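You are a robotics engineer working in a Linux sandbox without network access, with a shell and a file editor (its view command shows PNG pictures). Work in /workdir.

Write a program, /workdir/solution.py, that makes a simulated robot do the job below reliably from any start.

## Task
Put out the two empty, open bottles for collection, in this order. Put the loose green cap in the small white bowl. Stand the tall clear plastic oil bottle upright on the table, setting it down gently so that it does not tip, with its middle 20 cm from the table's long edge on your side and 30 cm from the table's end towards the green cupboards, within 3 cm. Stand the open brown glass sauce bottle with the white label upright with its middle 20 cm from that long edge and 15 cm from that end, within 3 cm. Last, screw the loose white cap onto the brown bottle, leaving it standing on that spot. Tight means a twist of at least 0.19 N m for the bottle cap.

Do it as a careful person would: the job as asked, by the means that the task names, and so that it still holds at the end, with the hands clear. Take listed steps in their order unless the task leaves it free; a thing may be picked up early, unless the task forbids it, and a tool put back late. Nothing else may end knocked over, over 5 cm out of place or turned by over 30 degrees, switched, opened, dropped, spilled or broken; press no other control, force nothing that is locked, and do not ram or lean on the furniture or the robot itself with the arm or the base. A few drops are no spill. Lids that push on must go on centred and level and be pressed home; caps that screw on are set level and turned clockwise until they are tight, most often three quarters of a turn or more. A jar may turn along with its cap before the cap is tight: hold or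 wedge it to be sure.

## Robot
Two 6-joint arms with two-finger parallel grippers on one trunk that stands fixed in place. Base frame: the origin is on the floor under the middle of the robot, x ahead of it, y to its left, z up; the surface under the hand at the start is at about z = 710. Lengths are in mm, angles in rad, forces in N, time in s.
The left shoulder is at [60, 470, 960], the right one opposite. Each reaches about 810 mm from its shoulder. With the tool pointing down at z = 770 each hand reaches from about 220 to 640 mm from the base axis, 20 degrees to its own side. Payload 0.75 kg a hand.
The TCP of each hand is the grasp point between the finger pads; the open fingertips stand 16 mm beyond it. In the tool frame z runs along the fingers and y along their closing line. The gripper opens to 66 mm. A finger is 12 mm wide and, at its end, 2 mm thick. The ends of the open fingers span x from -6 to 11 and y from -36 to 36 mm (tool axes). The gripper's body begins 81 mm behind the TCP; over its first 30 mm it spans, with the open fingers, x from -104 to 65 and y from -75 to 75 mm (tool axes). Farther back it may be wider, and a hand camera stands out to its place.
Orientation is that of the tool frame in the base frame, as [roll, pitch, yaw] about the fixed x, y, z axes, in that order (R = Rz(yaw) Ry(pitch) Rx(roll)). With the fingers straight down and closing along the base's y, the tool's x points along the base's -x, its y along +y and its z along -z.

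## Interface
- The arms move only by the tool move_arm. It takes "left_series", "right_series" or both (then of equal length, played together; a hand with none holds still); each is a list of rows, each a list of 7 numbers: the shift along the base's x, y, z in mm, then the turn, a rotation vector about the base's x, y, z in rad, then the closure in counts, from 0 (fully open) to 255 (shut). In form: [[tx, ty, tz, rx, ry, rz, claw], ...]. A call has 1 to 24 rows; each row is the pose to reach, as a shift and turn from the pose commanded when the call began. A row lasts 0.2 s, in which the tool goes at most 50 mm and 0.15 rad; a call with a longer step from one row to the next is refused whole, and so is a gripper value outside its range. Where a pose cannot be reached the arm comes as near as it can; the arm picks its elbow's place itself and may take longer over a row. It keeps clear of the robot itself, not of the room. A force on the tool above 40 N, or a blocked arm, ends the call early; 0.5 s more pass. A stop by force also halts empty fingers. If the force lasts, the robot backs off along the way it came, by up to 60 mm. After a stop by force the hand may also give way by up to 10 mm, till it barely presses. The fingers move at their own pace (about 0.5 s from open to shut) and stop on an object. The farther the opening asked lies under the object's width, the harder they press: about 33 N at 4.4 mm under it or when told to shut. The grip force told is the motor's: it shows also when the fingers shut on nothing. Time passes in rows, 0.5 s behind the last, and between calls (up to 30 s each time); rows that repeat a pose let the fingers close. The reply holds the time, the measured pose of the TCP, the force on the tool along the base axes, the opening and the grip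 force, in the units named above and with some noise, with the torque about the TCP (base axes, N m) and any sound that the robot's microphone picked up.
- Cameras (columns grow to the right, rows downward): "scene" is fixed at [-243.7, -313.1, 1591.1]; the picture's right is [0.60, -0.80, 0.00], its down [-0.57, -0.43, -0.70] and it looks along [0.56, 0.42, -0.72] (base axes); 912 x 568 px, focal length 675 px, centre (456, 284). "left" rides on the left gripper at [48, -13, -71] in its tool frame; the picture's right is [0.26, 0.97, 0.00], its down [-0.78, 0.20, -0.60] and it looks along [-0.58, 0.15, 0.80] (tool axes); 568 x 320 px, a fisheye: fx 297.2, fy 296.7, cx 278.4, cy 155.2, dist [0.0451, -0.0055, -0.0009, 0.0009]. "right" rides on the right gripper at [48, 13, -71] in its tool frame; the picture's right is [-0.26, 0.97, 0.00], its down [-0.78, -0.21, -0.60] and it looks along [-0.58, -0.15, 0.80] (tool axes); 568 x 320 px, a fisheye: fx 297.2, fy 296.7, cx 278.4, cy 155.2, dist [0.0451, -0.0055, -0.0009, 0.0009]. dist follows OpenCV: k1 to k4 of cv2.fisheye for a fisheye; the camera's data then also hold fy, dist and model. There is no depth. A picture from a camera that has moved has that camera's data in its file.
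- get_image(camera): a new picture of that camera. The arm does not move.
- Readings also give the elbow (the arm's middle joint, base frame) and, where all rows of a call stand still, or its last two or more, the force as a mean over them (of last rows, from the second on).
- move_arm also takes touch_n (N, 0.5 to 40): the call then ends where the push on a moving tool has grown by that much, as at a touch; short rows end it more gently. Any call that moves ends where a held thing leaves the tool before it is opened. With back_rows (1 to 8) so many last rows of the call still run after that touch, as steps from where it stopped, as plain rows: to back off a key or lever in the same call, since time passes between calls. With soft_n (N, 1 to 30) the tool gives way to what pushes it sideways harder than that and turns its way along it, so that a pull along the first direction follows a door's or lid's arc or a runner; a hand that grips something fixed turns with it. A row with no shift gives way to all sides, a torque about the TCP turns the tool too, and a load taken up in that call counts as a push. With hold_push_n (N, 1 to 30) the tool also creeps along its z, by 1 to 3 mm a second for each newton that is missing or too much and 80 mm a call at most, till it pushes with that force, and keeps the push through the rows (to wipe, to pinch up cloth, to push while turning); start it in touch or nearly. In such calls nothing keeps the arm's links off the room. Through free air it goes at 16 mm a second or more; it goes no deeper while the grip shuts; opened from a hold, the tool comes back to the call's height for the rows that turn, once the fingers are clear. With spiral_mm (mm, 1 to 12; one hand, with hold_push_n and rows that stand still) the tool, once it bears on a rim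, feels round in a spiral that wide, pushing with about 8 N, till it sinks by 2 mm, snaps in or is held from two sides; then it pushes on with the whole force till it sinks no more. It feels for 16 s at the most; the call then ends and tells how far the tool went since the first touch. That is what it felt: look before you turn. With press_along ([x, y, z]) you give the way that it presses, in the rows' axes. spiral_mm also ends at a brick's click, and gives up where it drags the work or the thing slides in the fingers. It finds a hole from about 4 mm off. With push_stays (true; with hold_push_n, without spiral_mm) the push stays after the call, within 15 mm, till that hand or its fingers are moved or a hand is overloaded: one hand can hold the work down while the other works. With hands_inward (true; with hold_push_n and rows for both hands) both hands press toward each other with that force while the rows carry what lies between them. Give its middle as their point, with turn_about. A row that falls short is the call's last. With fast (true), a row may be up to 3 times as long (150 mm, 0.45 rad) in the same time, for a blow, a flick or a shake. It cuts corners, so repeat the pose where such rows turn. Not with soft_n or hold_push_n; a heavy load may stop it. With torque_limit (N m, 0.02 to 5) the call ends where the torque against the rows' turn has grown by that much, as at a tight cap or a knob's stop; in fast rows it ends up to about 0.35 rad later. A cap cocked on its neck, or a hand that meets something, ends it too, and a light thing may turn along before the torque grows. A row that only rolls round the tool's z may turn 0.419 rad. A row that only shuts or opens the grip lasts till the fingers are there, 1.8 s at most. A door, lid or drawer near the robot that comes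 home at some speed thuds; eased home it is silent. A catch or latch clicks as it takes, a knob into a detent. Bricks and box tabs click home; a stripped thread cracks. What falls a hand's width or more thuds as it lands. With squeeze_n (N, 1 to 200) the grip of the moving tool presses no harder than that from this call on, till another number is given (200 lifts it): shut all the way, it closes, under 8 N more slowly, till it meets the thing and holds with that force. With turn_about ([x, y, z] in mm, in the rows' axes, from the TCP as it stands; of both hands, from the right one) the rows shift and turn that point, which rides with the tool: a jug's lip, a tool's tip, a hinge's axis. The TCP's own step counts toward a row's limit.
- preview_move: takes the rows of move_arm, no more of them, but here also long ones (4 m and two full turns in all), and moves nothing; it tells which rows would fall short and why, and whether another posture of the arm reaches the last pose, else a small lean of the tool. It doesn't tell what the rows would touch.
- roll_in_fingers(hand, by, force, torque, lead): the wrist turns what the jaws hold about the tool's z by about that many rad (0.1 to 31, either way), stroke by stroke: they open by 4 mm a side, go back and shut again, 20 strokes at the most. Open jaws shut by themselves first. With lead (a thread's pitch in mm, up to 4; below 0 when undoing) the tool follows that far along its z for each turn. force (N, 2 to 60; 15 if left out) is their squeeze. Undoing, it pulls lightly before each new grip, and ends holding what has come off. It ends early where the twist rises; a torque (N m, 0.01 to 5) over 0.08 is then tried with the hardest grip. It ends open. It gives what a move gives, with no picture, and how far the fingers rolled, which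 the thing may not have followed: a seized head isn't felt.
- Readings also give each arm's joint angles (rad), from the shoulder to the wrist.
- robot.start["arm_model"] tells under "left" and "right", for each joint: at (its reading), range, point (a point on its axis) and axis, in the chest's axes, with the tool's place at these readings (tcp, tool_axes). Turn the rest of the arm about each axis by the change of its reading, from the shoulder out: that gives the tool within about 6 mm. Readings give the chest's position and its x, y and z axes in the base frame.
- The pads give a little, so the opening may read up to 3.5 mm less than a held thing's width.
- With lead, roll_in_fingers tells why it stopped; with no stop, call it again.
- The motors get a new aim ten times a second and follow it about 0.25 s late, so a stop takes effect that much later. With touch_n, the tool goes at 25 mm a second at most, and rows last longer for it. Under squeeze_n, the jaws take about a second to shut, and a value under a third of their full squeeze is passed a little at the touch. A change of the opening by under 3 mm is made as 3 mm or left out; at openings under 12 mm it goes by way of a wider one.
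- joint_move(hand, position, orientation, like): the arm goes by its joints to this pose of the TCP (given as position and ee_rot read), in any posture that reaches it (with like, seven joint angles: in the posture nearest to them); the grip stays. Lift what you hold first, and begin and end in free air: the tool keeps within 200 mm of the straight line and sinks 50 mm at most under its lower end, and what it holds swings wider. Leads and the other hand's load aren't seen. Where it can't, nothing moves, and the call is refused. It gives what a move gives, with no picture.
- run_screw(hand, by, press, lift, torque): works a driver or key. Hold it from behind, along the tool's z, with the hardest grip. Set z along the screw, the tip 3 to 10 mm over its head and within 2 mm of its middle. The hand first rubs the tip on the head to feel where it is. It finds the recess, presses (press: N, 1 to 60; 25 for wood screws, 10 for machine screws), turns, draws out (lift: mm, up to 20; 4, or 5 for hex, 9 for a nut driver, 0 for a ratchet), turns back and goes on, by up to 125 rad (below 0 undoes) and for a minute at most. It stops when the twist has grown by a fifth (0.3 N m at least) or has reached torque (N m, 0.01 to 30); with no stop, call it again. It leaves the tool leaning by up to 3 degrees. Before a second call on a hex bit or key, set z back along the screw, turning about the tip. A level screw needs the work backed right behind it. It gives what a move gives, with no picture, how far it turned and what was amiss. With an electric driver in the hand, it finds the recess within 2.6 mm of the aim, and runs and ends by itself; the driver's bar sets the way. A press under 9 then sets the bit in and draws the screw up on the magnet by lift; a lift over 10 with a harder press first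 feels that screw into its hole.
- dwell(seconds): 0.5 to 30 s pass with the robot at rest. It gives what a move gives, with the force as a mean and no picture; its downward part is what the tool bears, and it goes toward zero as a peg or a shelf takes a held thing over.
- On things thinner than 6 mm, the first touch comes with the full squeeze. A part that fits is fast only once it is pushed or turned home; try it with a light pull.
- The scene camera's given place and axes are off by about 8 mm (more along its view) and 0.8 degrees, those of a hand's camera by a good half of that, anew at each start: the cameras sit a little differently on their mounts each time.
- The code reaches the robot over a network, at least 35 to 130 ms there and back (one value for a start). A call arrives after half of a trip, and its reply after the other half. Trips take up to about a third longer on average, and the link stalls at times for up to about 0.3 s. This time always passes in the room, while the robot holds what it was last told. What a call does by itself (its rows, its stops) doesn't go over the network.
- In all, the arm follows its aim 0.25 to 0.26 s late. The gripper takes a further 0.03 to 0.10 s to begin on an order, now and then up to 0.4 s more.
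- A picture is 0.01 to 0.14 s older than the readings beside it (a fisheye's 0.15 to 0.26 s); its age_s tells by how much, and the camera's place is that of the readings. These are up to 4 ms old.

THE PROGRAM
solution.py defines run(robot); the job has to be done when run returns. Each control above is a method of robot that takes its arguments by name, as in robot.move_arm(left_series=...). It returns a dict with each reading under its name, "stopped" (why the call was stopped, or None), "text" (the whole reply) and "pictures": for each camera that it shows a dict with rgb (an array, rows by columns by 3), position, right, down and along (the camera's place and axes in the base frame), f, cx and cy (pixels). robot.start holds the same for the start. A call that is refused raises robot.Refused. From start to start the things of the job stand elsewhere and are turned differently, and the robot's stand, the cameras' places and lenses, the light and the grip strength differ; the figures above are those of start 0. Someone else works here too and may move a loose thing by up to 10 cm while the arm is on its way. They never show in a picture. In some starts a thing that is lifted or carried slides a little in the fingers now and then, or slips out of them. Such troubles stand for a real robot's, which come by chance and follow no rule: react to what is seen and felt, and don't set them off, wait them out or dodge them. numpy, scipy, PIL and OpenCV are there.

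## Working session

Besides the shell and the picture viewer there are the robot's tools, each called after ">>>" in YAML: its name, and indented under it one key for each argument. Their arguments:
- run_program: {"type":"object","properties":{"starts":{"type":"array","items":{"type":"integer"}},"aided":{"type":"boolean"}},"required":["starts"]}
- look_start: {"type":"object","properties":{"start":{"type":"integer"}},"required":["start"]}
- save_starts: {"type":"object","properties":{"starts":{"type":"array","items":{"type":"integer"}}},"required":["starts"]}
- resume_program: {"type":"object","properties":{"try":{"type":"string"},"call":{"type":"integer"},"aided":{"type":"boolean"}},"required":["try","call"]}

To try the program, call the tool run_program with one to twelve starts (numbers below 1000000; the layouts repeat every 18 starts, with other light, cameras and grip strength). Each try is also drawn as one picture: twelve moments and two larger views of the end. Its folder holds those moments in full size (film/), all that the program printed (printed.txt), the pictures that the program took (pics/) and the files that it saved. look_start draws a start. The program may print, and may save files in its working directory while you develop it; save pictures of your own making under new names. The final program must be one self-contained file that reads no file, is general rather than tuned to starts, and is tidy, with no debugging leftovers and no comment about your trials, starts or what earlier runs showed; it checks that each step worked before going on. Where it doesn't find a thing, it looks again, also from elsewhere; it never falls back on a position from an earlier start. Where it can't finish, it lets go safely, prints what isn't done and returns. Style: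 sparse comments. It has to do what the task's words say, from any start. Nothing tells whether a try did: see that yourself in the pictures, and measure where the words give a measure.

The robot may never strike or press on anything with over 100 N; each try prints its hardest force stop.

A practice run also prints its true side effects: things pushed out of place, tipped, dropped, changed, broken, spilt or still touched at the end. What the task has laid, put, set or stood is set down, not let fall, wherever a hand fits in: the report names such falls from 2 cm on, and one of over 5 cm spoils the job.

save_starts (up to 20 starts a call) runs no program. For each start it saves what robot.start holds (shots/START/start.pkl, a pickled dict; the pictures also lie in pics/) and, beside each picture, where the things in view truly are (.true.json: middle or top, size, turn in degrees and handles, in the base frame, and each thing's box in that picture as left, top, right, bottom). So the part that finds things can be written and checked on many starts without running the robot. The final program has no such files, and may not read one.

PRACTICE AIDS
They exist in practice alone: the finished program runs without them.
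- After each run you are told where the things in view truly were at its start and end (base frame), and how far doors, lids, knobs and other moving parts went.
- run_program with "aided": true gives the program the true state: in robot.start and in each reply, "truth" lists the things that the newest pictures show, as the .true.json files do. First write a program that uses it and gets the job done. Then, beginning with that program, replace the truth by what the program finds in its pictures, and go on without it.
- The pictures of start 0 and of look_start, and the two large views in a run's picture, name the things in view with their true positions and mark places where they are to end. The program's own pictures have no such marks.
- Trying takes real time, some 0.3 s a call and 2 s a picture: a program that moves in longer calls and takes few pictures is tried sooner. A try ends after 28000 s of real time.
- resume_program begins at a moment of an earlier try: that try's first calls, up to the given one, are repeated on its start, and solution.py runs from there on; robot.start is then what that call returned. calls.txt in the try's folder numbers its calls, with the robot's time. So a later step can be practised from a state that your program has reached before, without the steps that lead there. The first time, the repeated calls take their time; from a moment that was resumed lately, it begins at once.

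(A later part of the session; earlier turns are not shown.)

```bash
cd /workdir/runs; echo == 4; sed -n '/PLAN oil/,$p' 020_start4/notes.txt | cut -c1-250 | head -24; for s in 0 1; do echo == $s; sed -n '/TOOK white/,$p' 020_start$s/notes.txt | grep -v 'hold v' | cut -c1-190 | head -48; done
```

```text
== 4
 146.8 PLAN oil bottle right lean 0.75 headings 0.64 0.76
 153.6   spot v30 oil bottle [602.8 -62.5 706. ] err [ 1.8 -2.5 -4. ] fit 1.0 true [601. -60. 846.] yaw -90 tilt 0
 155.5   spot v31 oil bottle [604.5 -61.1 706.1] err [ 3.5 -1.1 -3.9] fit 1.0 true [601. -60. 846.] yaw -90 tilt 0
 157.2   spot v32 oil bottle [602.1 -62.5 706.7] err [ 1.1 -2.5 -3.3] fit 1.0 true [601. -60. 846.] yaw -90 tilt 0
 158.6   spot v33 oil bottle [601.7 -62.7 706.7] err [ 0.7 -2.7 -3.3] fit 0.93 true [601. -60. 846.] yaw -90 tilt 0
 160.1   spot v34 oil bottle [601.7 -62.6 707.1] err [ 0.7 -2.6 -2.9] fit 0.9 true [601. -60. 846.] yaw -90 tilt 0
 161.8   hold v35 oil bottle pt [ 3.2  0.6 -0.5] w 30.0 foot [600.9 -61.7 707.2] err [-0.1 -1.7 -3.8] fit 1.0 true [601. -60. 847.] yaw -90 tilt 1
 161.8 TOOK oil bottle call 109
 161.8 ROUTE [(600, -61, 730), (549, -56, 730), (498, -50, 730)]
 163.1   hold v36 oil bottle pt [ 2.8  0.7 -0.2] w 29.0 foot [602.2 -60.6 729.7] err [-0.8 -0.6 18.7] fit 0.29 true [603. -60. 847.] yaw -91 tilt 1
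 164.9   hold v37 oil bottle pt [ 1.7 -3.7  0.9] w 29.0 foot [555.5 -61.3 731.5] err [-9.5 -9.3 18.5] fit 0.15 true [565. -52. 849.] yaw -87 tilt 7
 166.8 EXC check_hold Trouble('the oil bottle slipped out of the fingers') call 114
 173.2 RECOVERED call 117
 250.2 FIND_ALL missing ['oil bottle']
 322.2 FIND_ALL missing ['oil bottle']
 322.2 EXC look_around Trouble('the oil bottle was not found') call 205
 322.2 RECOVERED call 205
 334.6 END call 206 cpu 32
== 0
 287.0 TOOK white cap call 216
 295.7   neck [ 402.8 -101.2] fit 0.29 cap-neck [  1.3   5.  233.5] true [  0.   4. 234.]
 306.4   neck [403.6 -98.8] fit 0.43 cap-neck [ -1.3  -3.6 224.1] true [ -3.  -4. 225.]
 308.8   neck [403.5 -98.8] fit 0.43 cap-neck [ -0.4   1.5 211.3] true [ -1.   1. 212.]
 319.8 LOWERED -1.0 [401.7 -99.8 915.4] F [13.7 14.5  5.4] call 246
 327.6   lean 18 [ 401.6 -100.2  915.3]  F [ 1.9  1.2 17.9] T [-33. -18.   4.] w 30.7 q6 -2.749
 329.3   twist [ 401.6 -101.2  914.4]  F [-0.3 -1.8 17.5] T [-39.  -3.   9.] w 30.7 q6 -1.559
 329.3       true [400. -99. 905.] yaw -38 tilt 1 true [401. -97. 810.] yaw 143 tilt 1
 329.3   lean 18 [ 401.6 -101.2  914.4]  F [-0.3 -1.8 17.5] T [-39.  -3.   9.] w 30.7 q6 -1.559
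 331.4   twist [ 401.3 -100.8  913.6]  F [ 0.8  1.1 16.2] T [-38.   7.  10.] w 30.7 q6 -0.354
 331.4       true [400. -98. 904.] yaw -107 tilt 1 true [401. -97. 810.] yaw 143 tilt 1
 331.4   lean 18 [ 401.3 -100.8  913.6]  F [ 0.8  1.1 16.2] T [-38.   7.  10.] w 30.7 q6 -0.354
 333.4   twist [ 401.8 -101.4  912.5]  F [ 2.2  0.  17.6] T [-29. -10.   9.] w 30.7 q6 0.846
 333.4       true [401. -99. 904.] yaw -176 tilt 1 true [401. -97. 810.] yaw 143 tilt 1
 338.1   lean 31 [ 401.3 -100.6  912.2]  F [ 3.7  1.9 32.6] T [-18. -39.   7.] w 30.7 q6 0.848
 342.2 STOPPED right stopped in row 13 (right hand): the force on the tool passed its limit at 40 N (the readings are from after the stop); the commanded pose is now the measured one
 342.2   twist [ 402.9 -103.9  911.5]  F [-0.4 -0.8  1.6] T [ 7. 25. -9.] w 30.7 q6 2.047
 342.2       true [ 402. -102.  903.] yaw 115 tilt 0 true [ 402. -102.  810.] yaw 129 tilt 0
 349.5 RELEASED call 267
 350.9 RECOVERED call 268
 363.2 AROUND ['white cap', 'sauce bottle'] call 275 mortar [603. 295.] e[-7. -5.] | green c [428. 253.] e[-3. -1.] | white b [425. 254.] e[-3. -1.] | oil bot [404.  47.] e[-1. -1.] | sauce 
 363.2 EXC take Trouble('the right hand cannot reach [ 438.  -83. 1042.]') call 275
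 363.2 RECOVERED call 275
 383.8 AROUND ['white cap', 'sauce bottle'] call 285 mortar [603. 295.] e[-7. -5.] | green c [428. 253.] e[-3. -1.] | white b [425. 254.] e[-3. -1.] | oil bot [404.  47.] e[-1. -1.] | sauce 
 388.1 EXC take Trouble('the right hand cannot reach [ 438.  -83. 1042.]') call 286
 388.1 RECOVERED call 286
 407.7 AROUND ['white cap', 'sauce bottle'] call 296 mortar [603. 295.] e[-7. -5.] | green c [428. 253.] e[-3. -1.] | white b [425. 254.] e[-3. -1.] | oil bot [404.  47.] e[-1. -1.] | sauce 
 411.9 EXC take Trouble('the right hand cannot reach [ 438.  -83. 1042.]') call 297
 411.9 RECOVERED call 297
 431.5 AROUND ['white cap', 'sauce bottle'] call 307 mortar [603. 295.] e[-7. -5.] | green c [428. 253.] e[-3. -1.] | white b [425. 254.] e[-3. -1.] | oil bot [404.  47.] e[-1. -1.] | sauce 
 435.7 EXC take Trouble('the right hand cannot reach [ 438.  -83. 1042.]') call 308
 435.7 RECOVERED call 308
 455.3 AROUND ['white cap', 'sauce bottle'] call 318 mortar [603. 295.] e[-7. -5.] | green c [428. 253.] e[-3. -1.] | white b [425. 254.] e[-3. -1.] | oil bot [404.  47.] e[-1. -1.] | sauce 
 459.6 EXC take Trouble('the right hand cannot reach [ 438.  -83. 1042.]') call 319
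 459.6 RECOVERED call 319
 479.1 AROUND ['white cap', 'sauce bottle'] call 329 mortar [603. 295.] e[-7. -5.] | green c [428. 253.] e[-3. -1.] | white b [425. 254.] e[-3. -1.] | oil bot [404.  47.] e[-1. -1.] | sauce 
 483.4 EXC take Trouble('the right hand cannot reach [ 438.  -83. 1042.]') call 330
 483.4 RECOVERED call 330
 502.9 AROUND ['white cap', 'sauce bottle'] call 340 mortar [603. 295.] e[-7. -5.] | green c [428. 253.] e[-3. -1.] | white b [425. 254.] e[-3. -1.] | oil bot [404.  47.] e[-1. -1.] | sauce 
 507.2 EXC take Trouble('the right hand cannot reach [ 438.  -83. 1042.]') call 341
 507.2 RECOVERED call 341
 526.8 AROUND ['white cap', 'sauce bottle'] call 351 mortar [603. 295.] e[-7. -5.] | green c [428. 253.] e[-3. -1.] | white b [425. 254.] e[-3. -1.] | oil bot [404.  47.] e[-1. -1.] | sauce 
 531.0 EXC take Trouble('the right hand cannot reach [ 438.  -83. 1042.]') call 352
 531.0 RECOVERED call 352
 550.6 AROUND ['white cap', 'sauce bottle'] call 362 mortar [603. 295.] e[-7. -5.] | green c [428. 253.] e[-3. -1.] | white b [425. 254.] e[-3. -1.] | oil bot [404.  47.] e[-1. -1.] | sauce 
 554.9 EXC take Trouble('the right hand cannot reach [ 438.  -83. 1042.]') call 363
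 554.9 RECOVERED call 363
 574.4 AROUND ['white cap', 'sauce bottle'] call 373 mortar [603. 295.] e[-7. -5.] | green c [428. 253.] e[-3. -1.] | white b [425. 254.] e[-3. -1.] | oil bot [404.  47.] e[-1. -1.] | sauce 
== 1
 292.8 TOOK white cap call 210
 301.4   neck [ 404.6 -102. ] fit 0.25 cap-neck [ -4.6  -2.1 232. ] true [ -5.  -2. 232.]
 317.1   neck [ 404.6 -104. ] fit 0.5 cap-neck [ -0.2   0.9 224.7] true [ -1.   1. 225.]
 321.5   neck [ 404.5 -104.2] fit 0.43 cap-neck [  0.4   0.2 213.7] true [  0.   0. 214.]
 333.1 LOWERED -0.9 [ 404.4 -102.5  918.4] F [10.1  7.5 14.3] call 243
 336.3   lean 18 [ 404.5 -102.5  918.2]  F [ 1.2 -1.  16.6] T [-22.  -6.  -1.] w 30.8 q6 -2.754
 338.0   twist [ 404.1 -102.2  917.5]  F [ 3.6  1.2 19.3] T [-43.  15.   5.] w 31.1 q6 -1.559
 338.0       true [ 402. -100.  905.] yaw 37 tilt 1 true [403. -99. 810.] yaw -77 tilt 0
 338.0   lean 18 [ 404.1 -102.2  917.5]  F [ 3.6  1.2 19.3] T [-43.  15.   5.] w 31.1 q6 -1.559
 339.9   twist [ 404.7 -102.2  916.8]  F [ 8.7  6.2 19.1] T [-39.  10.   2.] w 31.1 q6 -0.361
 339.9       true [ 402. -100.  904.] yaw -32 tilt 1 true [402. -99. 810.] yaw -77 tilt 1
 346.2   lean 18 [ 404.6 -101.9  916.7]  F [-3.1 -5.8 17.6] T [ -4. -41.   6.] w 30.8 q6 -0.360
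 348.0   twist [ 404.4 -102.9  915.7]  F [ 3.1  0.3 19.3] T [ -1. -36.   4.] w 30.8 q6 0.831
 348.0       true [ 401. -100.  903.] yaw -100 tilt 1 true [402. -99. 810.] yaw -77 tilt 1
 354.2 STOPPED right stopped in row 5 (right hand): the force on the tool passed its limit at 40 N (the readings are from after the stop); the commanded pose is now the measured one
 354.2   lean 31 [ 405.1 -103.   915.3]  F [ 9.5  8.2 36.4] T [-40.  36.   3.] w 30.8 q6 0.845
 358.4   twist [ 405.2 -104.1  916.2]  F [-2.5 -4.2 -1.7] T [-21.  17.   2.] w 30.8 q6 2.655
 358.4       true [ 403. -100.  904.] yaw 156 tilt 1 true [ 405. -100.  811.] yaw -164 tilt 1
 366.8 RELEASED call 266
 366.8   spot v73 white cap None err None fit 0.22 true [ 406. -108.  903.] yaw 157 tilt 0
 368.4 RECOVERED call 267
 389.6 AROUND ['white cap', 'sauce bottle'] call 277 mortar [518. 295.] e[-0. -5.] | green c [276. 194.] e[ 4. -3.] | white b [277. 197.] e[ 4. -1.] | oil bot [405.  46.] e[-0. -2.] | sauce 
 389.6 RECOVERED call 277
 401.2 AROUND ['white cap', 'sauce bottle'] call 284 mortar [518. 295.] e[-0. -5.] | green c [276. 194.] e[ 4. -3.] | white b [277. 197.] e[ 4. -1.] | oil bot [405.  46.] e[-0. -2.] | sauce 
 401.2 RECOVERED call 284
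 417.9 AROUND ['white cap', 'sauce bottle'] call 293 mortar [518. 295.] e[-0. -5.] | green c [276. 194.] e[ 4. -3.] | white b [277. 197.] e[ 4. -1.] | oil bot [405.  46.] e[-0. -2.] | sauce 
 417.9 RECOVERED call 293
 429.4 AROUND ['white cap', 'sauce bottle'] call 300 mortar [518. 295.] e[-0. -5.] | green c [276. 194.] e[ 4. -3.] | white b [277. 197.] e[ 4. -1.] | oil bot [405.  46.] e[-0. -2.] | sauce 
 429.4 RECOVERED call 300
 446.4 AROUND ['white cap', 'sauce bottle'] call 309 mortar [518. 295.] e[-0. -5.] | green c [276. 194.] e[ 4. -3.] | white b [277. 197.] e[ 4. -1.] | oil bot [405.  46.] e[-0. -2.] | sauce 
 446.4 RECOVERED call 309
 457.9 AROUND ['white cap', 'sauce bottle'] call 316 mortar [518. 295.] e[-0. -5.] | green c [276. 194.] e[ 4. -3.] | white b [277. 197.] e[ 4. -1.] | oil bot [405.  46.] e[-0. -2.] | sauce 
 457.9 RECOVERED call 316
 474.7 AROUND ['white cap', 'sauce bottle'] call 325 mortar [518. 295.] e[-0. -5.] | green c [276. 194.] e[ 4. -3.] | white b [277. 197.] e[ 4. -1.] | oil bot [405.  46.] e[-0. -2.] | sauce 
 474.7 RECOVERED call 325
 486.2 AROUND ['white cap', 'sauce bottle'] call 332 mortar [518. 295.] e[-0. -5.] | green c [276. 194.] e[ 4. -3.] | white b [277. 197.] e[ 4. -1.] | oil bot [405.  46.] e[-0. -2.] | sauce 
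 486.2 RECOVERED call 332
 503.1 AROUND ['white cap', 'sauce bottle'] call 341 mortar [518. 295.] e[-0. -5.] | green c [276. 194.] e[ 4. -3.] | white b [277. 197.] e[ 4. -1.] | oil bot [405.  46.] e[-0. -2.] | sauce 
 503.1 RECOVERED call 341
 514.6 AROUND ['white cap', 'sauce bottle'] call 348 mortar [518. 295.] e[-0. -5.] | green c [276. 194.] e[ 4. -3.] | white b [277. 197.] e[ 4. -1.] | oil bot [405.  46.] e[-0. -2.] | sauce 
 514.6 RECOVERED call 348
 531.4 AROUND ['white cap', 'sauce bottle'] call 357 mortar [518. 295.] e[-0. -5.] | green c [276. 194.] e[ 4. -3.] | white b [277. 197.] e[ 4. -1.] | oil bot [405.  46.] e[-0. -2.] | sauce 
 531.4 RECOVERED call 357
 535.6 END call 358 cpu 19
```

View /workdir/runs/020_start4/film.png

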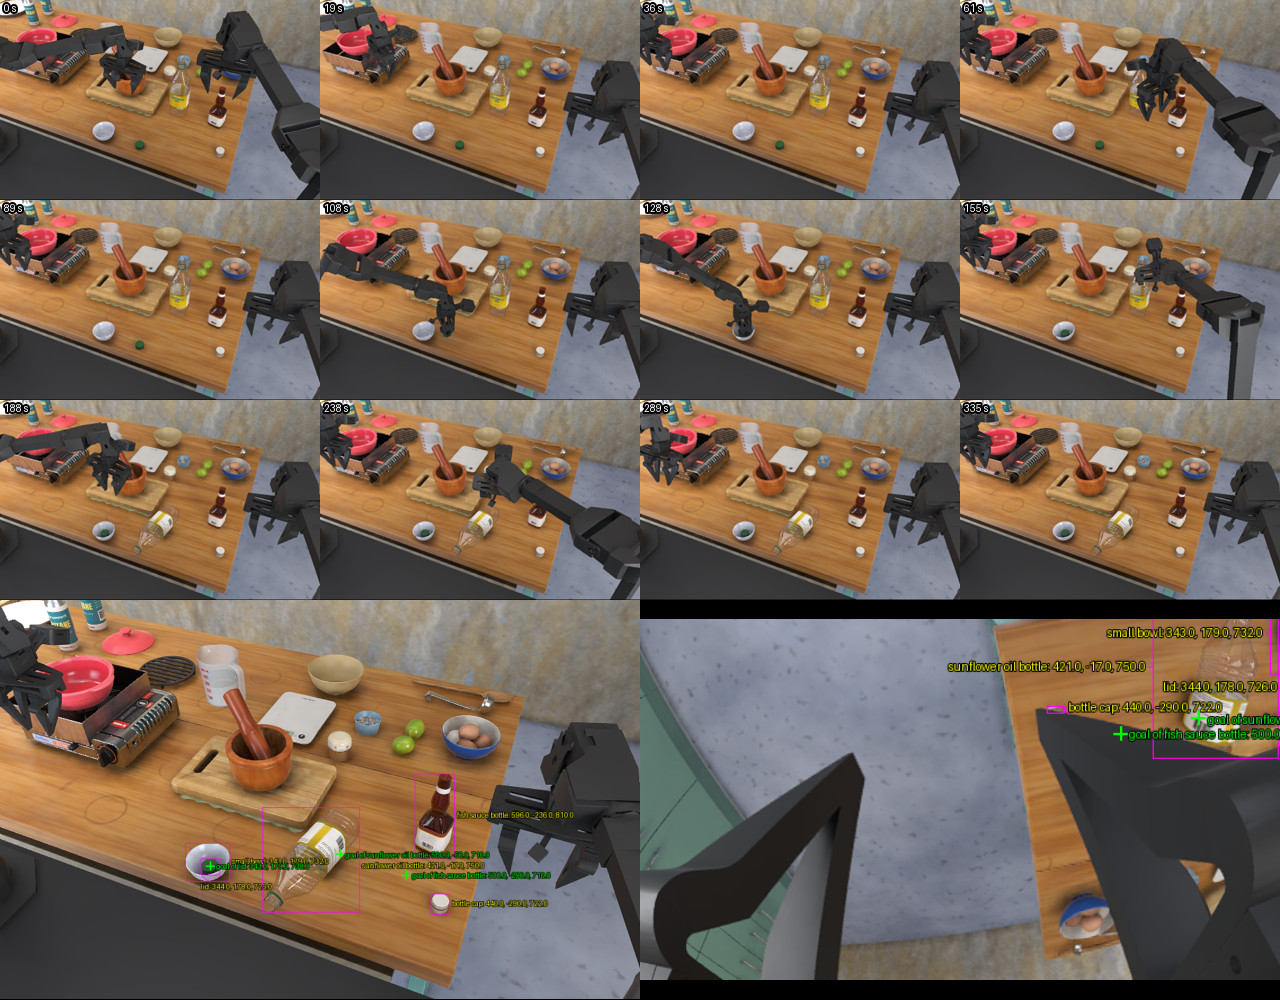

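```bash
cd /workdir/dev; wc -l p1_core.py p2_see.py p3_job.py devlog.py devjob.py off.py; cat p1_core.py
```

```text
  471 p1_core.py
  203 p2_see.py
  520 p3_job.py
   44 devlog.py
   46 devjob.py
   43 off.py
 1327 total
"""Put out two empty bottles: green cap into the bowl, both bottles to their spots, white cap screwed on.

The hand cameras first survey the table; the same pictures calibrate both arms. Every later step
looks again before it acts and checks its result. Lengths are in mm, angles in rad.
"""
import itertools
from collections import namedtuple

import cv2
import numpy as np
from scipy.spatial.transform import Rotation

TABLE_Z = 710.0
UP = np.array([0.0, 0.0, 1.0])
FULL_OPENING = 66.0


class Trouble(Exception):
    """A step cannot be carried on."""


def turn(rotvec):
    return Rotation.from_rotvec(rotvec).as_matrix()


def rotvec(matrix):
    return Rotation.from_matrix(matrix).as_rotvec()


def unit(v):
    return v / (np.linalg.norm(v, axis=-1, keepdims=True) + 1e-12)


def tool_axes(heading=0.0, lean=0.0, roll=0.0):
    """Fingers down, then leant out towards the heading and rolled about their own axis."""
    return turn([0, 0, heading]) @ turn([0, -lean, 0]) @ np.diag([-1.0, 1.0, -1.0]) @ turn([0, 0, roll])


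def robust_fit(residuals, x, scales, priors=0):
    """Gauss-Newton with a shrinking Cauchy scale; the last residuals are priors and keep their weight."""
    x = np.array(x, float)
    for scale in scales:
        r = residuals(x)
        jac = np.array([(residuals(x + 1e-3 * e) - r) / 1e-3 for e in np.eye(len(x))]).T
        w = 1 / (1 + (r / scale) ** 2)
        w[len(r) - priors:] = 1
        x -= np.linalg.solve(jac.T @ (jac * w[:, None]) + 1e-6 * np.eye(len(x)), jac.T @ (w * r))
    return x


# ---------------------------------------------------------------- pictures

def sample(image, uv):
    uv = np.asarray(uv, np.float32)
    flat = uv.reshape(-1, uv.shape[-2], 2)
    out = [cv2.remap(image, part[..., 0], part[..., 1], cv2.INTER_LINEAR, borderMode=cv2.BORDER_REPLICATE)
           for part in np.array_split(flat, 1 + len(flat) // 30000)]
    return np.concatenate(out).reshape(uv.shape[:-1] + image.shape[2:])


def edge_offsets(image, uv, normals, reach, falling=False):
    """Distance along each normal to the strongest edge, and that edge's strength."""
    steps = np.arange(-reach - 1, reach + 1.01, 0.25)
    profile = sample(image, uv[:, None] + normals[:, None] * steps[:, None])
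    change = profile[:, :-8] - profile[:, 8:]
    change = change if falling else np.linalg.norm(change, axis=-1)
    peak = change.max(1, keepdims=True)
    near = abs(np.arange(change.shape[1]) - change.argmax(1)[:, None]) <= 6
    weight = np.clip(change - 0.7 * peak, 0, None) * near
    return (weight * steps[4:-4]).sum(1) / (weight.sum(1) + 1e-9), peak[:, 0]


class View:
    """A hand camera's picture, placed with the arm's calibration."""

    def __init__(self, hand, picture):
        self.hand, self.q, self.opening = hand, hand.q, hand.opening
        self.rgb = np.asarray(picture["rgb"])
        self.smooth = cv2.GaussianBlur(self.rgb.astype(np.float32), (0, 0), 0.7)
        logs = np.log(self.smooth + 12)
        self.chroma = logs[..., ::2] - logs[..., 1:2]
        self.size = np.array(self.rgb.shape[1::-1])
        self.maps = self.clear = None
        self.focal = np.array([picture["f"], picture.get("fy", picture["f"])])
        self.centre = np.array([picture["cx"], picture["cy"]])
        self.dist = np.array(picture["dist"])
        axes = turn(rotvec(np.array([picture["right"], picture["down"], picture["along"]]).T))
        if hand.mount is None:
            hand.mount = (hand.read_R.T @ (picture["position"] - hand.read_p), hand.read_R.T @ axes)
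        self.read_R = axes @ hand.mount[1].T
        self.read_p = picture["position"] - self.read_R @ hand.mount[0]
        self.place()

    def place(self):
        self.tool_p, self.tool_R = self.hand.corrected(self.read_p, self.read_R, self.q)
        p, R = self.hand.camera_mount()
        self.p, self.R = self.tool_p + self.tool_R @ p, self.tool_R @ R

    def distort(self, angle):
        return angle * np.polyval([*self.dist[::-1], 1], angle * angle)

    def pixels(self, v):
        radius = np.hypot(v[..., 0], v[..., 1]) + 1e-9
        angle = np.minimum(np.arctan2(radius, v[..., 2]), 1.5)
        return v[..., :2] * (self.distort(angle) / radius)[..., None] * self.focal + self.centre

    def project(self, points):
        return self.pixels((np.asarray(points) - self.p) @ self.R)

    def project_tool(self, points):
        p, R = self.hand.camera_mount()
        return self.pixels((np.asarray(points) - p) @ R)

    def bearings(self, uv):
        m = (np.asarray(uv, float) - self.centre) / self.focal
        radius = np.linalg.norm(m, axis=-1) + 1e-9
        angle = radius.copy()
        for _ in range(6):
            angle -= (self.distort(angle) - radius) / (1 + 3 * self.dist[0] * angle ** 2)
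        return np.concatenate([m * (np.sin(angle) / radius)[..., None], np.cos(angle)[..., None]], -1)

    def rays(self, uv):
        return self.bearings(uv) @ self.R.T

    def on_plane(self, uv, z):
        ray = self.rays(uv)
        return self.p + ray * ((z - self.p[2]) / ray[..., 2])[..., None]

    def inside(self, uv, margin=2):
        return np.all((uv > margin) & (uv < self.size - 1 - margin), -1)

    def shows(self, uv):
        if self.clear is None:
            self.clear = (~self.finger_mask()).astype(np.uint8)
        return self.inside(uv) & (sample(self.clear, uv) > 0)

    def colour(self, name):
        self.maps = self.maps or colour_maps(self)
        return self.maps[name]

    def finger_mask(self):
        """Where the fingers are in the picture."""
        mask = np.zeros(self.rgb.shape[:2], np.uint8)
        for side in (1, -1):
            corners = (FINGER_HULL + [0, self.opening / 2, 0]) * [1, side, 1]
            share = np.linspace(0, 1, 12)[:, None]
            outline = np.vstack([a + (b - a) * share for a, b in zip(corners, np.roll(corners, -1, 0))])
            cv2.fillPoly(mask, [self.project_tool(outline).round().astype(np.int32)], 1)
        return cv2.dilate(mask, np.ones((5, 5), np.uint8)) > 0


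# A finger in the tool's axes, y counted from its pad: straight edges at the tip, and its whole outline.
FINGER_EDGES = np.array([[[13.6, 12.0, -9.0], [8.4, 2.0, 16.0]],
                         [[8.4, 0.0, 16.0], [-1.4, 0.0, 16.0]],
                         [[-1.4, 0.0, 16.0], [-4.4, 0.0, 0.0]]])
FINGER_HULL = np.array([[8.4, 0, 16], [-1.4, 0, 16], [-4.4, 0, 0], [-17, 0, -70], [0, 40, -70], [24, 45, -60],
                        [20, 24, -38], [8.4, 2, 16]], float)


# ---------------------------------------------------------------- arms

SLACK = np.array([3, 21, 10, 3, 3, 3]) / 1000
SAG = np.array([0, -22, -6, 0, 0, 0]) / 1000
STIFFNESS = 330e3
WRIST = 200.0


class Hand:
    """One arm. Poses are true ones: the readings corrected by the calibrated joint errors."""

    def __init__(self, robot, side):
        self.robot, self.side = robot, side
        model = robot.start["arm_model"][side]
        self.used = [k for k, axis in enumerate(model["axis"]) if any(axis)]
        self.axes = unit(np.array(model["axis"])[self.used])
        chest = np.array(robot.start["chest position"])
        self.points = np.array(model["point"])[self.used] + chest
        self.zero = np.array(model["at"])[self.used]
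        self.limits = np.array(model["range"])[self.used]
        self.home = (np.array(model["tcp"]) + chest, turn(rotvec(np.array(model["tool_axes"]).T)))
        self.shoulder = self.points[1]
        self.outward = np.sign(self.shoulder[1])
        self.joint_error, self.mount_error, self.mount = np.zeros(6), np.zeros(6), None
        self.claw = 0
        self.read(robot.start)
        self.aim_p, self.aim_R, self.sag = self.read_p, self.read_R, SAG

    def read(self, reply):
        side = self.side
        self.read_p = np.array(reply[f"{side}_position"])
        self.read_R = Rotation.from_euler("xyz", reply[f"{side}_ee_rot"]).as_matrix()
        self.angles = list(reply[f"{side}_joint angles"])
        self.q = np.array(self.angles)[self.used]
        self.opening = reply[f"{side}_gripper_width"]
        self.force = np.array(reply.get(f"{side}_mean force", reply[f"{side}_wrist_force"]))
        self.torque = np.array(reply[f"{side}_ft_torque"])
        self.p, self.R = self.corrected(self.read_p, self.read_R, self.q)
        return reply

    def forward(self, q, jacobian=False):
        shift, R, axes, points = np.zeros(3), np.eye(3), [], []
        for axis, point, step in zip(self.axes, self.points, turn(self.axes * (q - self.zero)[:, None])):
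            axes.append(R @ axis)
            points.append(R @ point + shift)
            shift, R = shift + R @ (point - step @ point), R @ step
        p = R @ self.home[0] + shift
        if jacobian:
            return np.vstack([np.cross(axes, p - np.array(points)).T, 200 * np.array(axes).T])
        return p, R @ self.home[1]

    def inverse(self, p, R, seed=None):
        """Joint readings that give this true pose, or None."""
        q = (self.q if seed is None else seed) + self.joint_error
        for _ in range(60):
            now_p, now_R = self.forward(q)
            miss = np.r_[p - now_p, 200 * rotvec(R @ now_R.T)]
            if np.linalg.norm(miss) < 0.02:
                return q - self.joint_error
            jac = self.forward(q, jacobian=True)
            step = np.linalg.solve(jac.T @ jac + 20 * np.eye(6), jac.T @ miss)
            q = np.clip(q + step / max(1, abs(step).max() / 0.25), *self.limits.T)
        return q - self.joint_error if np.linalg.norm(miss) < 2 else None

    def posture(self, p, R):
        """Joint readings for this pose with the wrist not flipped, or None."""
        span = p - WRIST * R[:, 2] - self.shoulder
        azimuth = -self.outward * np.arctan2(span[1], span[0])
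        for roll in (0, -2, 2):
            q = self.inverse(p, R, np.array([azimuth, 0.3, 1.2, 0, 1.2, roll]))
            if q is not None and abs(q[3]) < 1.9 and np.all(abs(q - self.limits.T) > 0.05):
                return q
        return None

    def corrected(self, p, R, q):
        (p0, R0), (p1, R1) = self.forward(q), self.forward(q + self.joint_error)
        return p + p1 - p0, R1 @ R0.T @ R

    def camera_mount(self):
        return self.mount[0] + self.mount_error[:3], turn(self.mount_error[3:]) @ self.mount[1]

    def anchor(self):
        """Command the present pose outright, so that the pose which rows start from is known exactly."""
        self.aim_p, self.aim_R, self.sag = self.read_p, self.read_R, SAG
        self.read(self.robot.joint_move(hand=self.side, position=self.aim_p.tolist(), like=self.angles,
                                        orientation=Rotation.from_matrix(self.aim_R).as_euler("xyz").tolist()))

    def play(self, poses, **options):
        """Command these poses, a row each. Returns why the call was stopped, or None."""
        rows = [[*map(float, np.r_[p - self.aim_p, rotvec(R @ self.aim_R.T)]), self.claw] for p, R in poses]
        reply = self.read(self.robot.move_arm(**{f"{self.side}_series": rows}, **options))
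        self.aim_p, self.aim_R = poses[-1]
        if reply["stopped"]:
            self.aim_p, self.aim_R, self.sag = self.read_p, self.read_R, np.zeros(6)
        return reply["stopped"]

    def follow(self, path, **options):
        poses = []
        for (p0, R0), (p1, R1) in zip([(self.aim_p, self.aim_R)] + path, path):
            spin = rotvec(R1 @ R0.T)
            parts = int(max(np.linalg.norm(p1 - p0) / 45, np.linalg.norm(spin) / 0.14)) + 1
            poses += [(p0 + (p1 - p0) * k / parts, turn(spin * k / parts) @ R0) for k in range(1, parts + 1)]
        for first in range(0, len(poses), 20):
            stopped = self.play(poses[first:first + 20], **options)
            if stopped:
                return stopped
        return None

    def joint_step(self, q, by, spin):
        jac = self.forward(q, jacobian=True)
        return np.linalg.solve(jac.T @ jac + 5 * np.eye(6), jac.T @ np.r_[by, 200 * np.asarray(spin)])

    def lead(self):
        """How far each joint's command is ahead of the place where that joint would rest without friction."""
        return self.joint_step(self.q, self.aim_p - self.read_p, rotvec(self.aim_R @ self.read_R.T)) - self.sag

    def led(self, q, lead, p, R):
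        """The command that leads the joints by this much from the pose p, R."""
        offset = self.forward(q, jacobian=True) @ (lead + self.sag)
        return p + offset[:3], turn(offset[3:] / 200) @ R

    def shift(self, by, spin=(0, 0, 0), speed=160.0, rest=1, slack=1.0, **options):
        """An eased straight move, each joint led by the lag that its friction makes."""
        by, spin = np.asarray(by, float), np.asarray(spin, float)
        rows = max(np.linalg.norm(by) / (0.2 * speed), np.linalg.norm(spin) / (0.09 * min(1, speed / 100)))
        t = np.linspace(0, 1, max(1, int(np.ceil(1.5 * rows))) + 1)
        shares = t * t * (3 - 2 * t)
        before, q, lead, path = self.q, self.q, self.lead(), []
        for share, step in zip(shares[1:], np.diff(shares)):
            change = self.joint_step(q, step * by, step * spin)
            q = q + change
            lead = np.clip(lead + 10 * change, np.minimum(-slack * SLACK, lead), np.maximum(slack * SLACK, lead))
            path.append(self.led(q, lead, self.read_p + share * by, turn(share * spin) @ self.read_R))
        stopped = self.follow(path + path[-1:] * rest, **options)
        if not stopped:
            slid = (abs(lead) >= slack * SLACK) & (np.sign(lead) * (self.q - before) > 0.004)
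            self.sag = np.clip(self.sag + slid * (self.lead() - np.sign(lead) * SLACK), -3 * SLACK, 3 * SLACK)
        return stopped

    def strain(self, lead):
        now = self.lead()
        path = [self.led(self.q, now + (lead - now) * min(k / 3, 1), self.read_p, self.read_R) for k in range(1, 6)]
        return self.follow(path)

    def lean_on(self, newtons):
        """Press straight down by straining the shoulder and elbow alone, which keeps the tool from pushing sideways."""
        for _ in range(5):
            missing = newtons * UP - self.force
            if abs(missing[2]) < 2 and np.linalg.norm(missing[:2]) < 7:
                break
            levers = np.cross(self.jacobian()[3:].T / 200, -WRIST * self.read_R[:, 2]) + self.jacobian()[:3].T
            if self.strain(self.lead() - [0, 1, 1, 0, 0, 0] * (levers @ missing) / STIFFNESS):
                break

    def jacobian(self):
        return self.forward(self.q, jacobian=True)

    def move(self, p, R=None, **options):
        R = self.R if R is None else R
        q = self.inverse(p, R)
        if q is None:
            raise Trouble(f"the {self.side} hand cannot reach {np.round(p)}")
        (p0, R0), (p1, R1) = self.forward(self.q), self.forward(q)
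        drift_p, drift_R = self.forward(self.q + self.joint_error)
        by = p1 - p0 + drift_p - self.p
        return self.shift(by, rotvec(R1 @ R0.T @ drift_R @ self.R.T), **options)

    def swing(self, p, R):
        """Go to a pose by the joints, never lower than at the two ends."""
        q = self.posture(p, R)
        if q is None:
            raise Trouble(f"the {self.side} hand cannot reach {np.round(p)}")
        t = np.linspace(0, 1, int(abs(q - self.q).max() / 0.075) + 3)[1:]
        drift, path = self.read_p - self.forward(self.q)[0], []
        lowest = min(self.read_p[2], self.forward(q)[0][2] + drift[2])
        for share in t * t * (3 - 2 * t):
            joints = self.q + share * (q - self.q)
            p, R = self.forward(joints)
            p = np.maximum(p + drift, [-np.inf, -np.inf, lowest])
            path.append(self.led(joints, np.clip(share * (q - self.q), -SLACK, SLACK), p, R))
        return self.follow(path + path[-1:] * 2)

    def settle(self, p, R, tolerance=1.5, tries=10):
        """Creep through the joints' friction until the hand is there."""
        for _ in range(tries):
            miss, tilt = p - self.p, rotvec(R @ self.R.T)
            if np.linalg.norm(miss) < tolerance and np.linalg.norm(tilt) < 0.02:
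                return True
            if self.shift(miss, tilt * (np.linalg.norm(tilt) > 0.012), speed=40, slack=0.6):
                break
        return False

    def twist(self):
        """The last joint's angle, counted about the fingers' direction."""
        return self.q[5] * np.sign(self.axes[5] @ self.home[1][:, 2])

    def twist_to(self, angle):
        return self.shift(np.zeros(3), (angle - self.twist()) * self.read_R[:, 2])

    def grip(self, opening, **options):
        self.claw = int(round(255 * (1 - opening / FULL_OPENING)))
        self.play([(self.aim_p, self.aim_R)] * 3, **options)

    def look(self):
        return View(self, self.robot.get_image(camera=self.side)["pictures"][self.side])


# ---------------------------------------------------------------- calibration

def finger_points(view):
    """Points along the fingertips' edges, with the outward normals of their pictures."""
    share = np.linspace(0.15, 0.85, 8)[:, None]
    points, normals = [], []
    for side, (a, b) in itertools.product((1, -1), FINGER_EDGES):
        along = (b - a) * [1, side, 1]
        line = (a + [0, view.opening / 2, 0]) * [1, side, 1] + along * share
        tangent = unit(view.project_tool(line + 0.01 * along) - view.project_tool(line))
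        points.append(line)
        normals.append(tangent[:, ::-1] * [-side, side])
    return np.vstack(points), np.vstack(normals)


def find_fingers(views):
    """Place the camera on its hand by the fingertips, which stay put while the background changes."""
    view, hand = views[0], views[0].hand
    image = np.mean([v.smooth for v in views], 0)
    brightness = np.log(image.sum(-1) + 30)
    points, normals = finger_points(view)
    grid = np.array(list(itertools.product(np.arange(-14, 14.1), np.arange(-14, 14.1), np.arange(-24, 24.1, 1.5))))
    grid = grid @ hand.mount[1].T
    uv = view.project_tool(points - grid[:, None])
    contrast = sample(brightness, uv + 3 * normals) - sample(brightness, uv - 3 * normals)
    hand.mount_error[:3] += grid[np.clip(contrast, -0.3, 0.5).mean(1).argmax()]
    for reach in (4, 2):
        points, normals = finger_points(view)
        uv = view.project_tool(points)
        seen = uv + normals * edge_offsets(image, uv, normals, reach)[0][:, None]
        hand.mount_error[:3] += robust_fit(lambda x: ((view.project_tool(points - x) - seen) * normals).sum(1),
                                           np.zeros(3), (2, 1, 0.5))
    return lambda: ((view.project_tool(points) - seen) * normals).sum(1)


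def table_features(view):
    """SIFT features of the picture as seen from straight above the table."""
    origin, pitch = view.p[:2] - 480, 1.2
    x, y = np.meshgrid(np.arange(800) * pitch + origin[0], np.arange(800) * pitch + origin[1])
    uv = view.project(np.stack([x, y, np.full_like(x, TABLE_Z)], -1))
    usable = view.inside(uv) & (sample((~view.finger_mask()).astype(np.uint8), uv) > 0)
    grey = np.log(sample(view.smooth.sum(-1), uv) + 40) * usable
    mean = cv2.GaussianBlur(grey, (0, 0), 10) / (cv2.GaussianBlur(usable.astype(np.float32), (0, 0), 10) + 1e-4)
    image = (128 + 127 * np.tanh(8 * (grey - mean) * usable)).astype(np.uint8)
    sift = cv2.SIFT_create(1500, contrastThreshold=0.02, edgeThreshold=20)
    keys = sift.detect(image, cv2.erode(usable.astype(np.uint8), np.ones((13, 13), np.uint8)))
    keys = list({key.pt: key for key in keys}.values())
    for key in keys:
        key.angle = 0
    keys, descriptors = sift.compute(image, keys)
    spots = np.array([key.pt for key in keys]).reshape(-1, 2) * pitch + origin
    return spots, descriptors, view.bearings(view.project(np.c_[spots, np.full(len(spots), TABLE_Z)]))


def match_views(views):
    features = [table_features(view) for view in views]
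    matches = []
    for i, j in itertools.combinations(range(len(views)), 2):
        (a, a_looks, a_rays), (b, b_looks, b_rays) = features[i], features[j]
        if min(len(a), len(b)) < 20 or np.linalg.norm(views[i].p - views[j].p) < 20:
            continue
        near = (np.linalg.norm(a[:, None] - b, axis=-1) < 70).astype(np.uint8)
        pairs = np.array([(m[0].queryIdx, m[0].trainIdx) for m in cv2.BFMatcher().knnMatch(a_looks, b_looks, 2, near)
                          if len(m) == 2 and m[0].distance < 0.75 * m[1].distance])
        if len(pairs) < 12:
            continue
        _, agree = cv2.findHomography(a[pairs[:, 0]], b[pairs[:, 1]], cv2.RANSAC, 3.0)
        pairs = pairs[agree.ravel() > 0]
        if len(pairs) >= 10:
            matches += [(i, j, a_rays[m], b_rays[n]) for m, n in pairs[::1 + len(pairs) // 40]]
    return [np.array(column) for column in zip(*matches)]


def calibrate(hands, views):
    """Fit joint errors and camera mounts so that all pictures agree. Returns the median misfit in pixels."""
    fingers = [find_fingers([v for v in views if v.hand is hand]) for hand in hands]
    for view in views:
        view.place()
    matches = match_views(views)
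    if not matches:
        return np.inf
    first, second, first_rays, second_rays = matches
    spread = np.r_[np.radians([1.5, 0.5, 0.5, 3, 0.7, 3]), 5, 5, 6, np.radians([0.5, 0.5, 0.5])]

    def misfit(x):
        for hand, part in zip(hands, x.reshape(len(hands), -1) * spread):
            hand.joint_error, hand.mount_error = part[:6], part[6:]
        for view in views:
            view.place()
        places, axes = np.array([v.p for v in views]), np.array([v.R for v in views])
        a, b = np.einsum("nij,nj->ni", axes[first], first_rays), np.einsum("nij,nj->ni", axes[second], second_rays)
        base = places[second] - places[first]
        across = unit(np.cross(base, a + b))
        spot_a = places[first] + a * ((TABLE_Z - places[first, 2]) / a[:, 2])[:, None]
        spot_b = places[second] + b * ((TABLE_Z - places[second, 2]) / b[:, 2])[:, None]
        middle = (spot_a + spot_b) / 2
        miss_a, miss_b = a - unit(middle - places[first]), b - unit(middle - places[second])
        # Things above the table still agree across the baseline, so the two parts are weighed apart.
        sideways = ((a - b) * across).sum(1)
        lengthways = (miss_a * np.cross(across, a)).sum(1) - (miss_b * np.cross(across, b)).sum(1)
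        return np.concatenate([210 * sideways, 210 * lengthways, *[2 * finger() for finger in fingers], 2 * x])

    x = np.concatenate([np.r_[hand.joint_error, hand.mount_error] / spread for hand in hands])
    x = robust_fit(misfit, x, (8, 8, 4, 4, 2, 2, 1, 1, 0.7, 0.7, 0.7), priors=len(x))
    return np.median(abs(misfit(x)[:2 * len(first)]))
```

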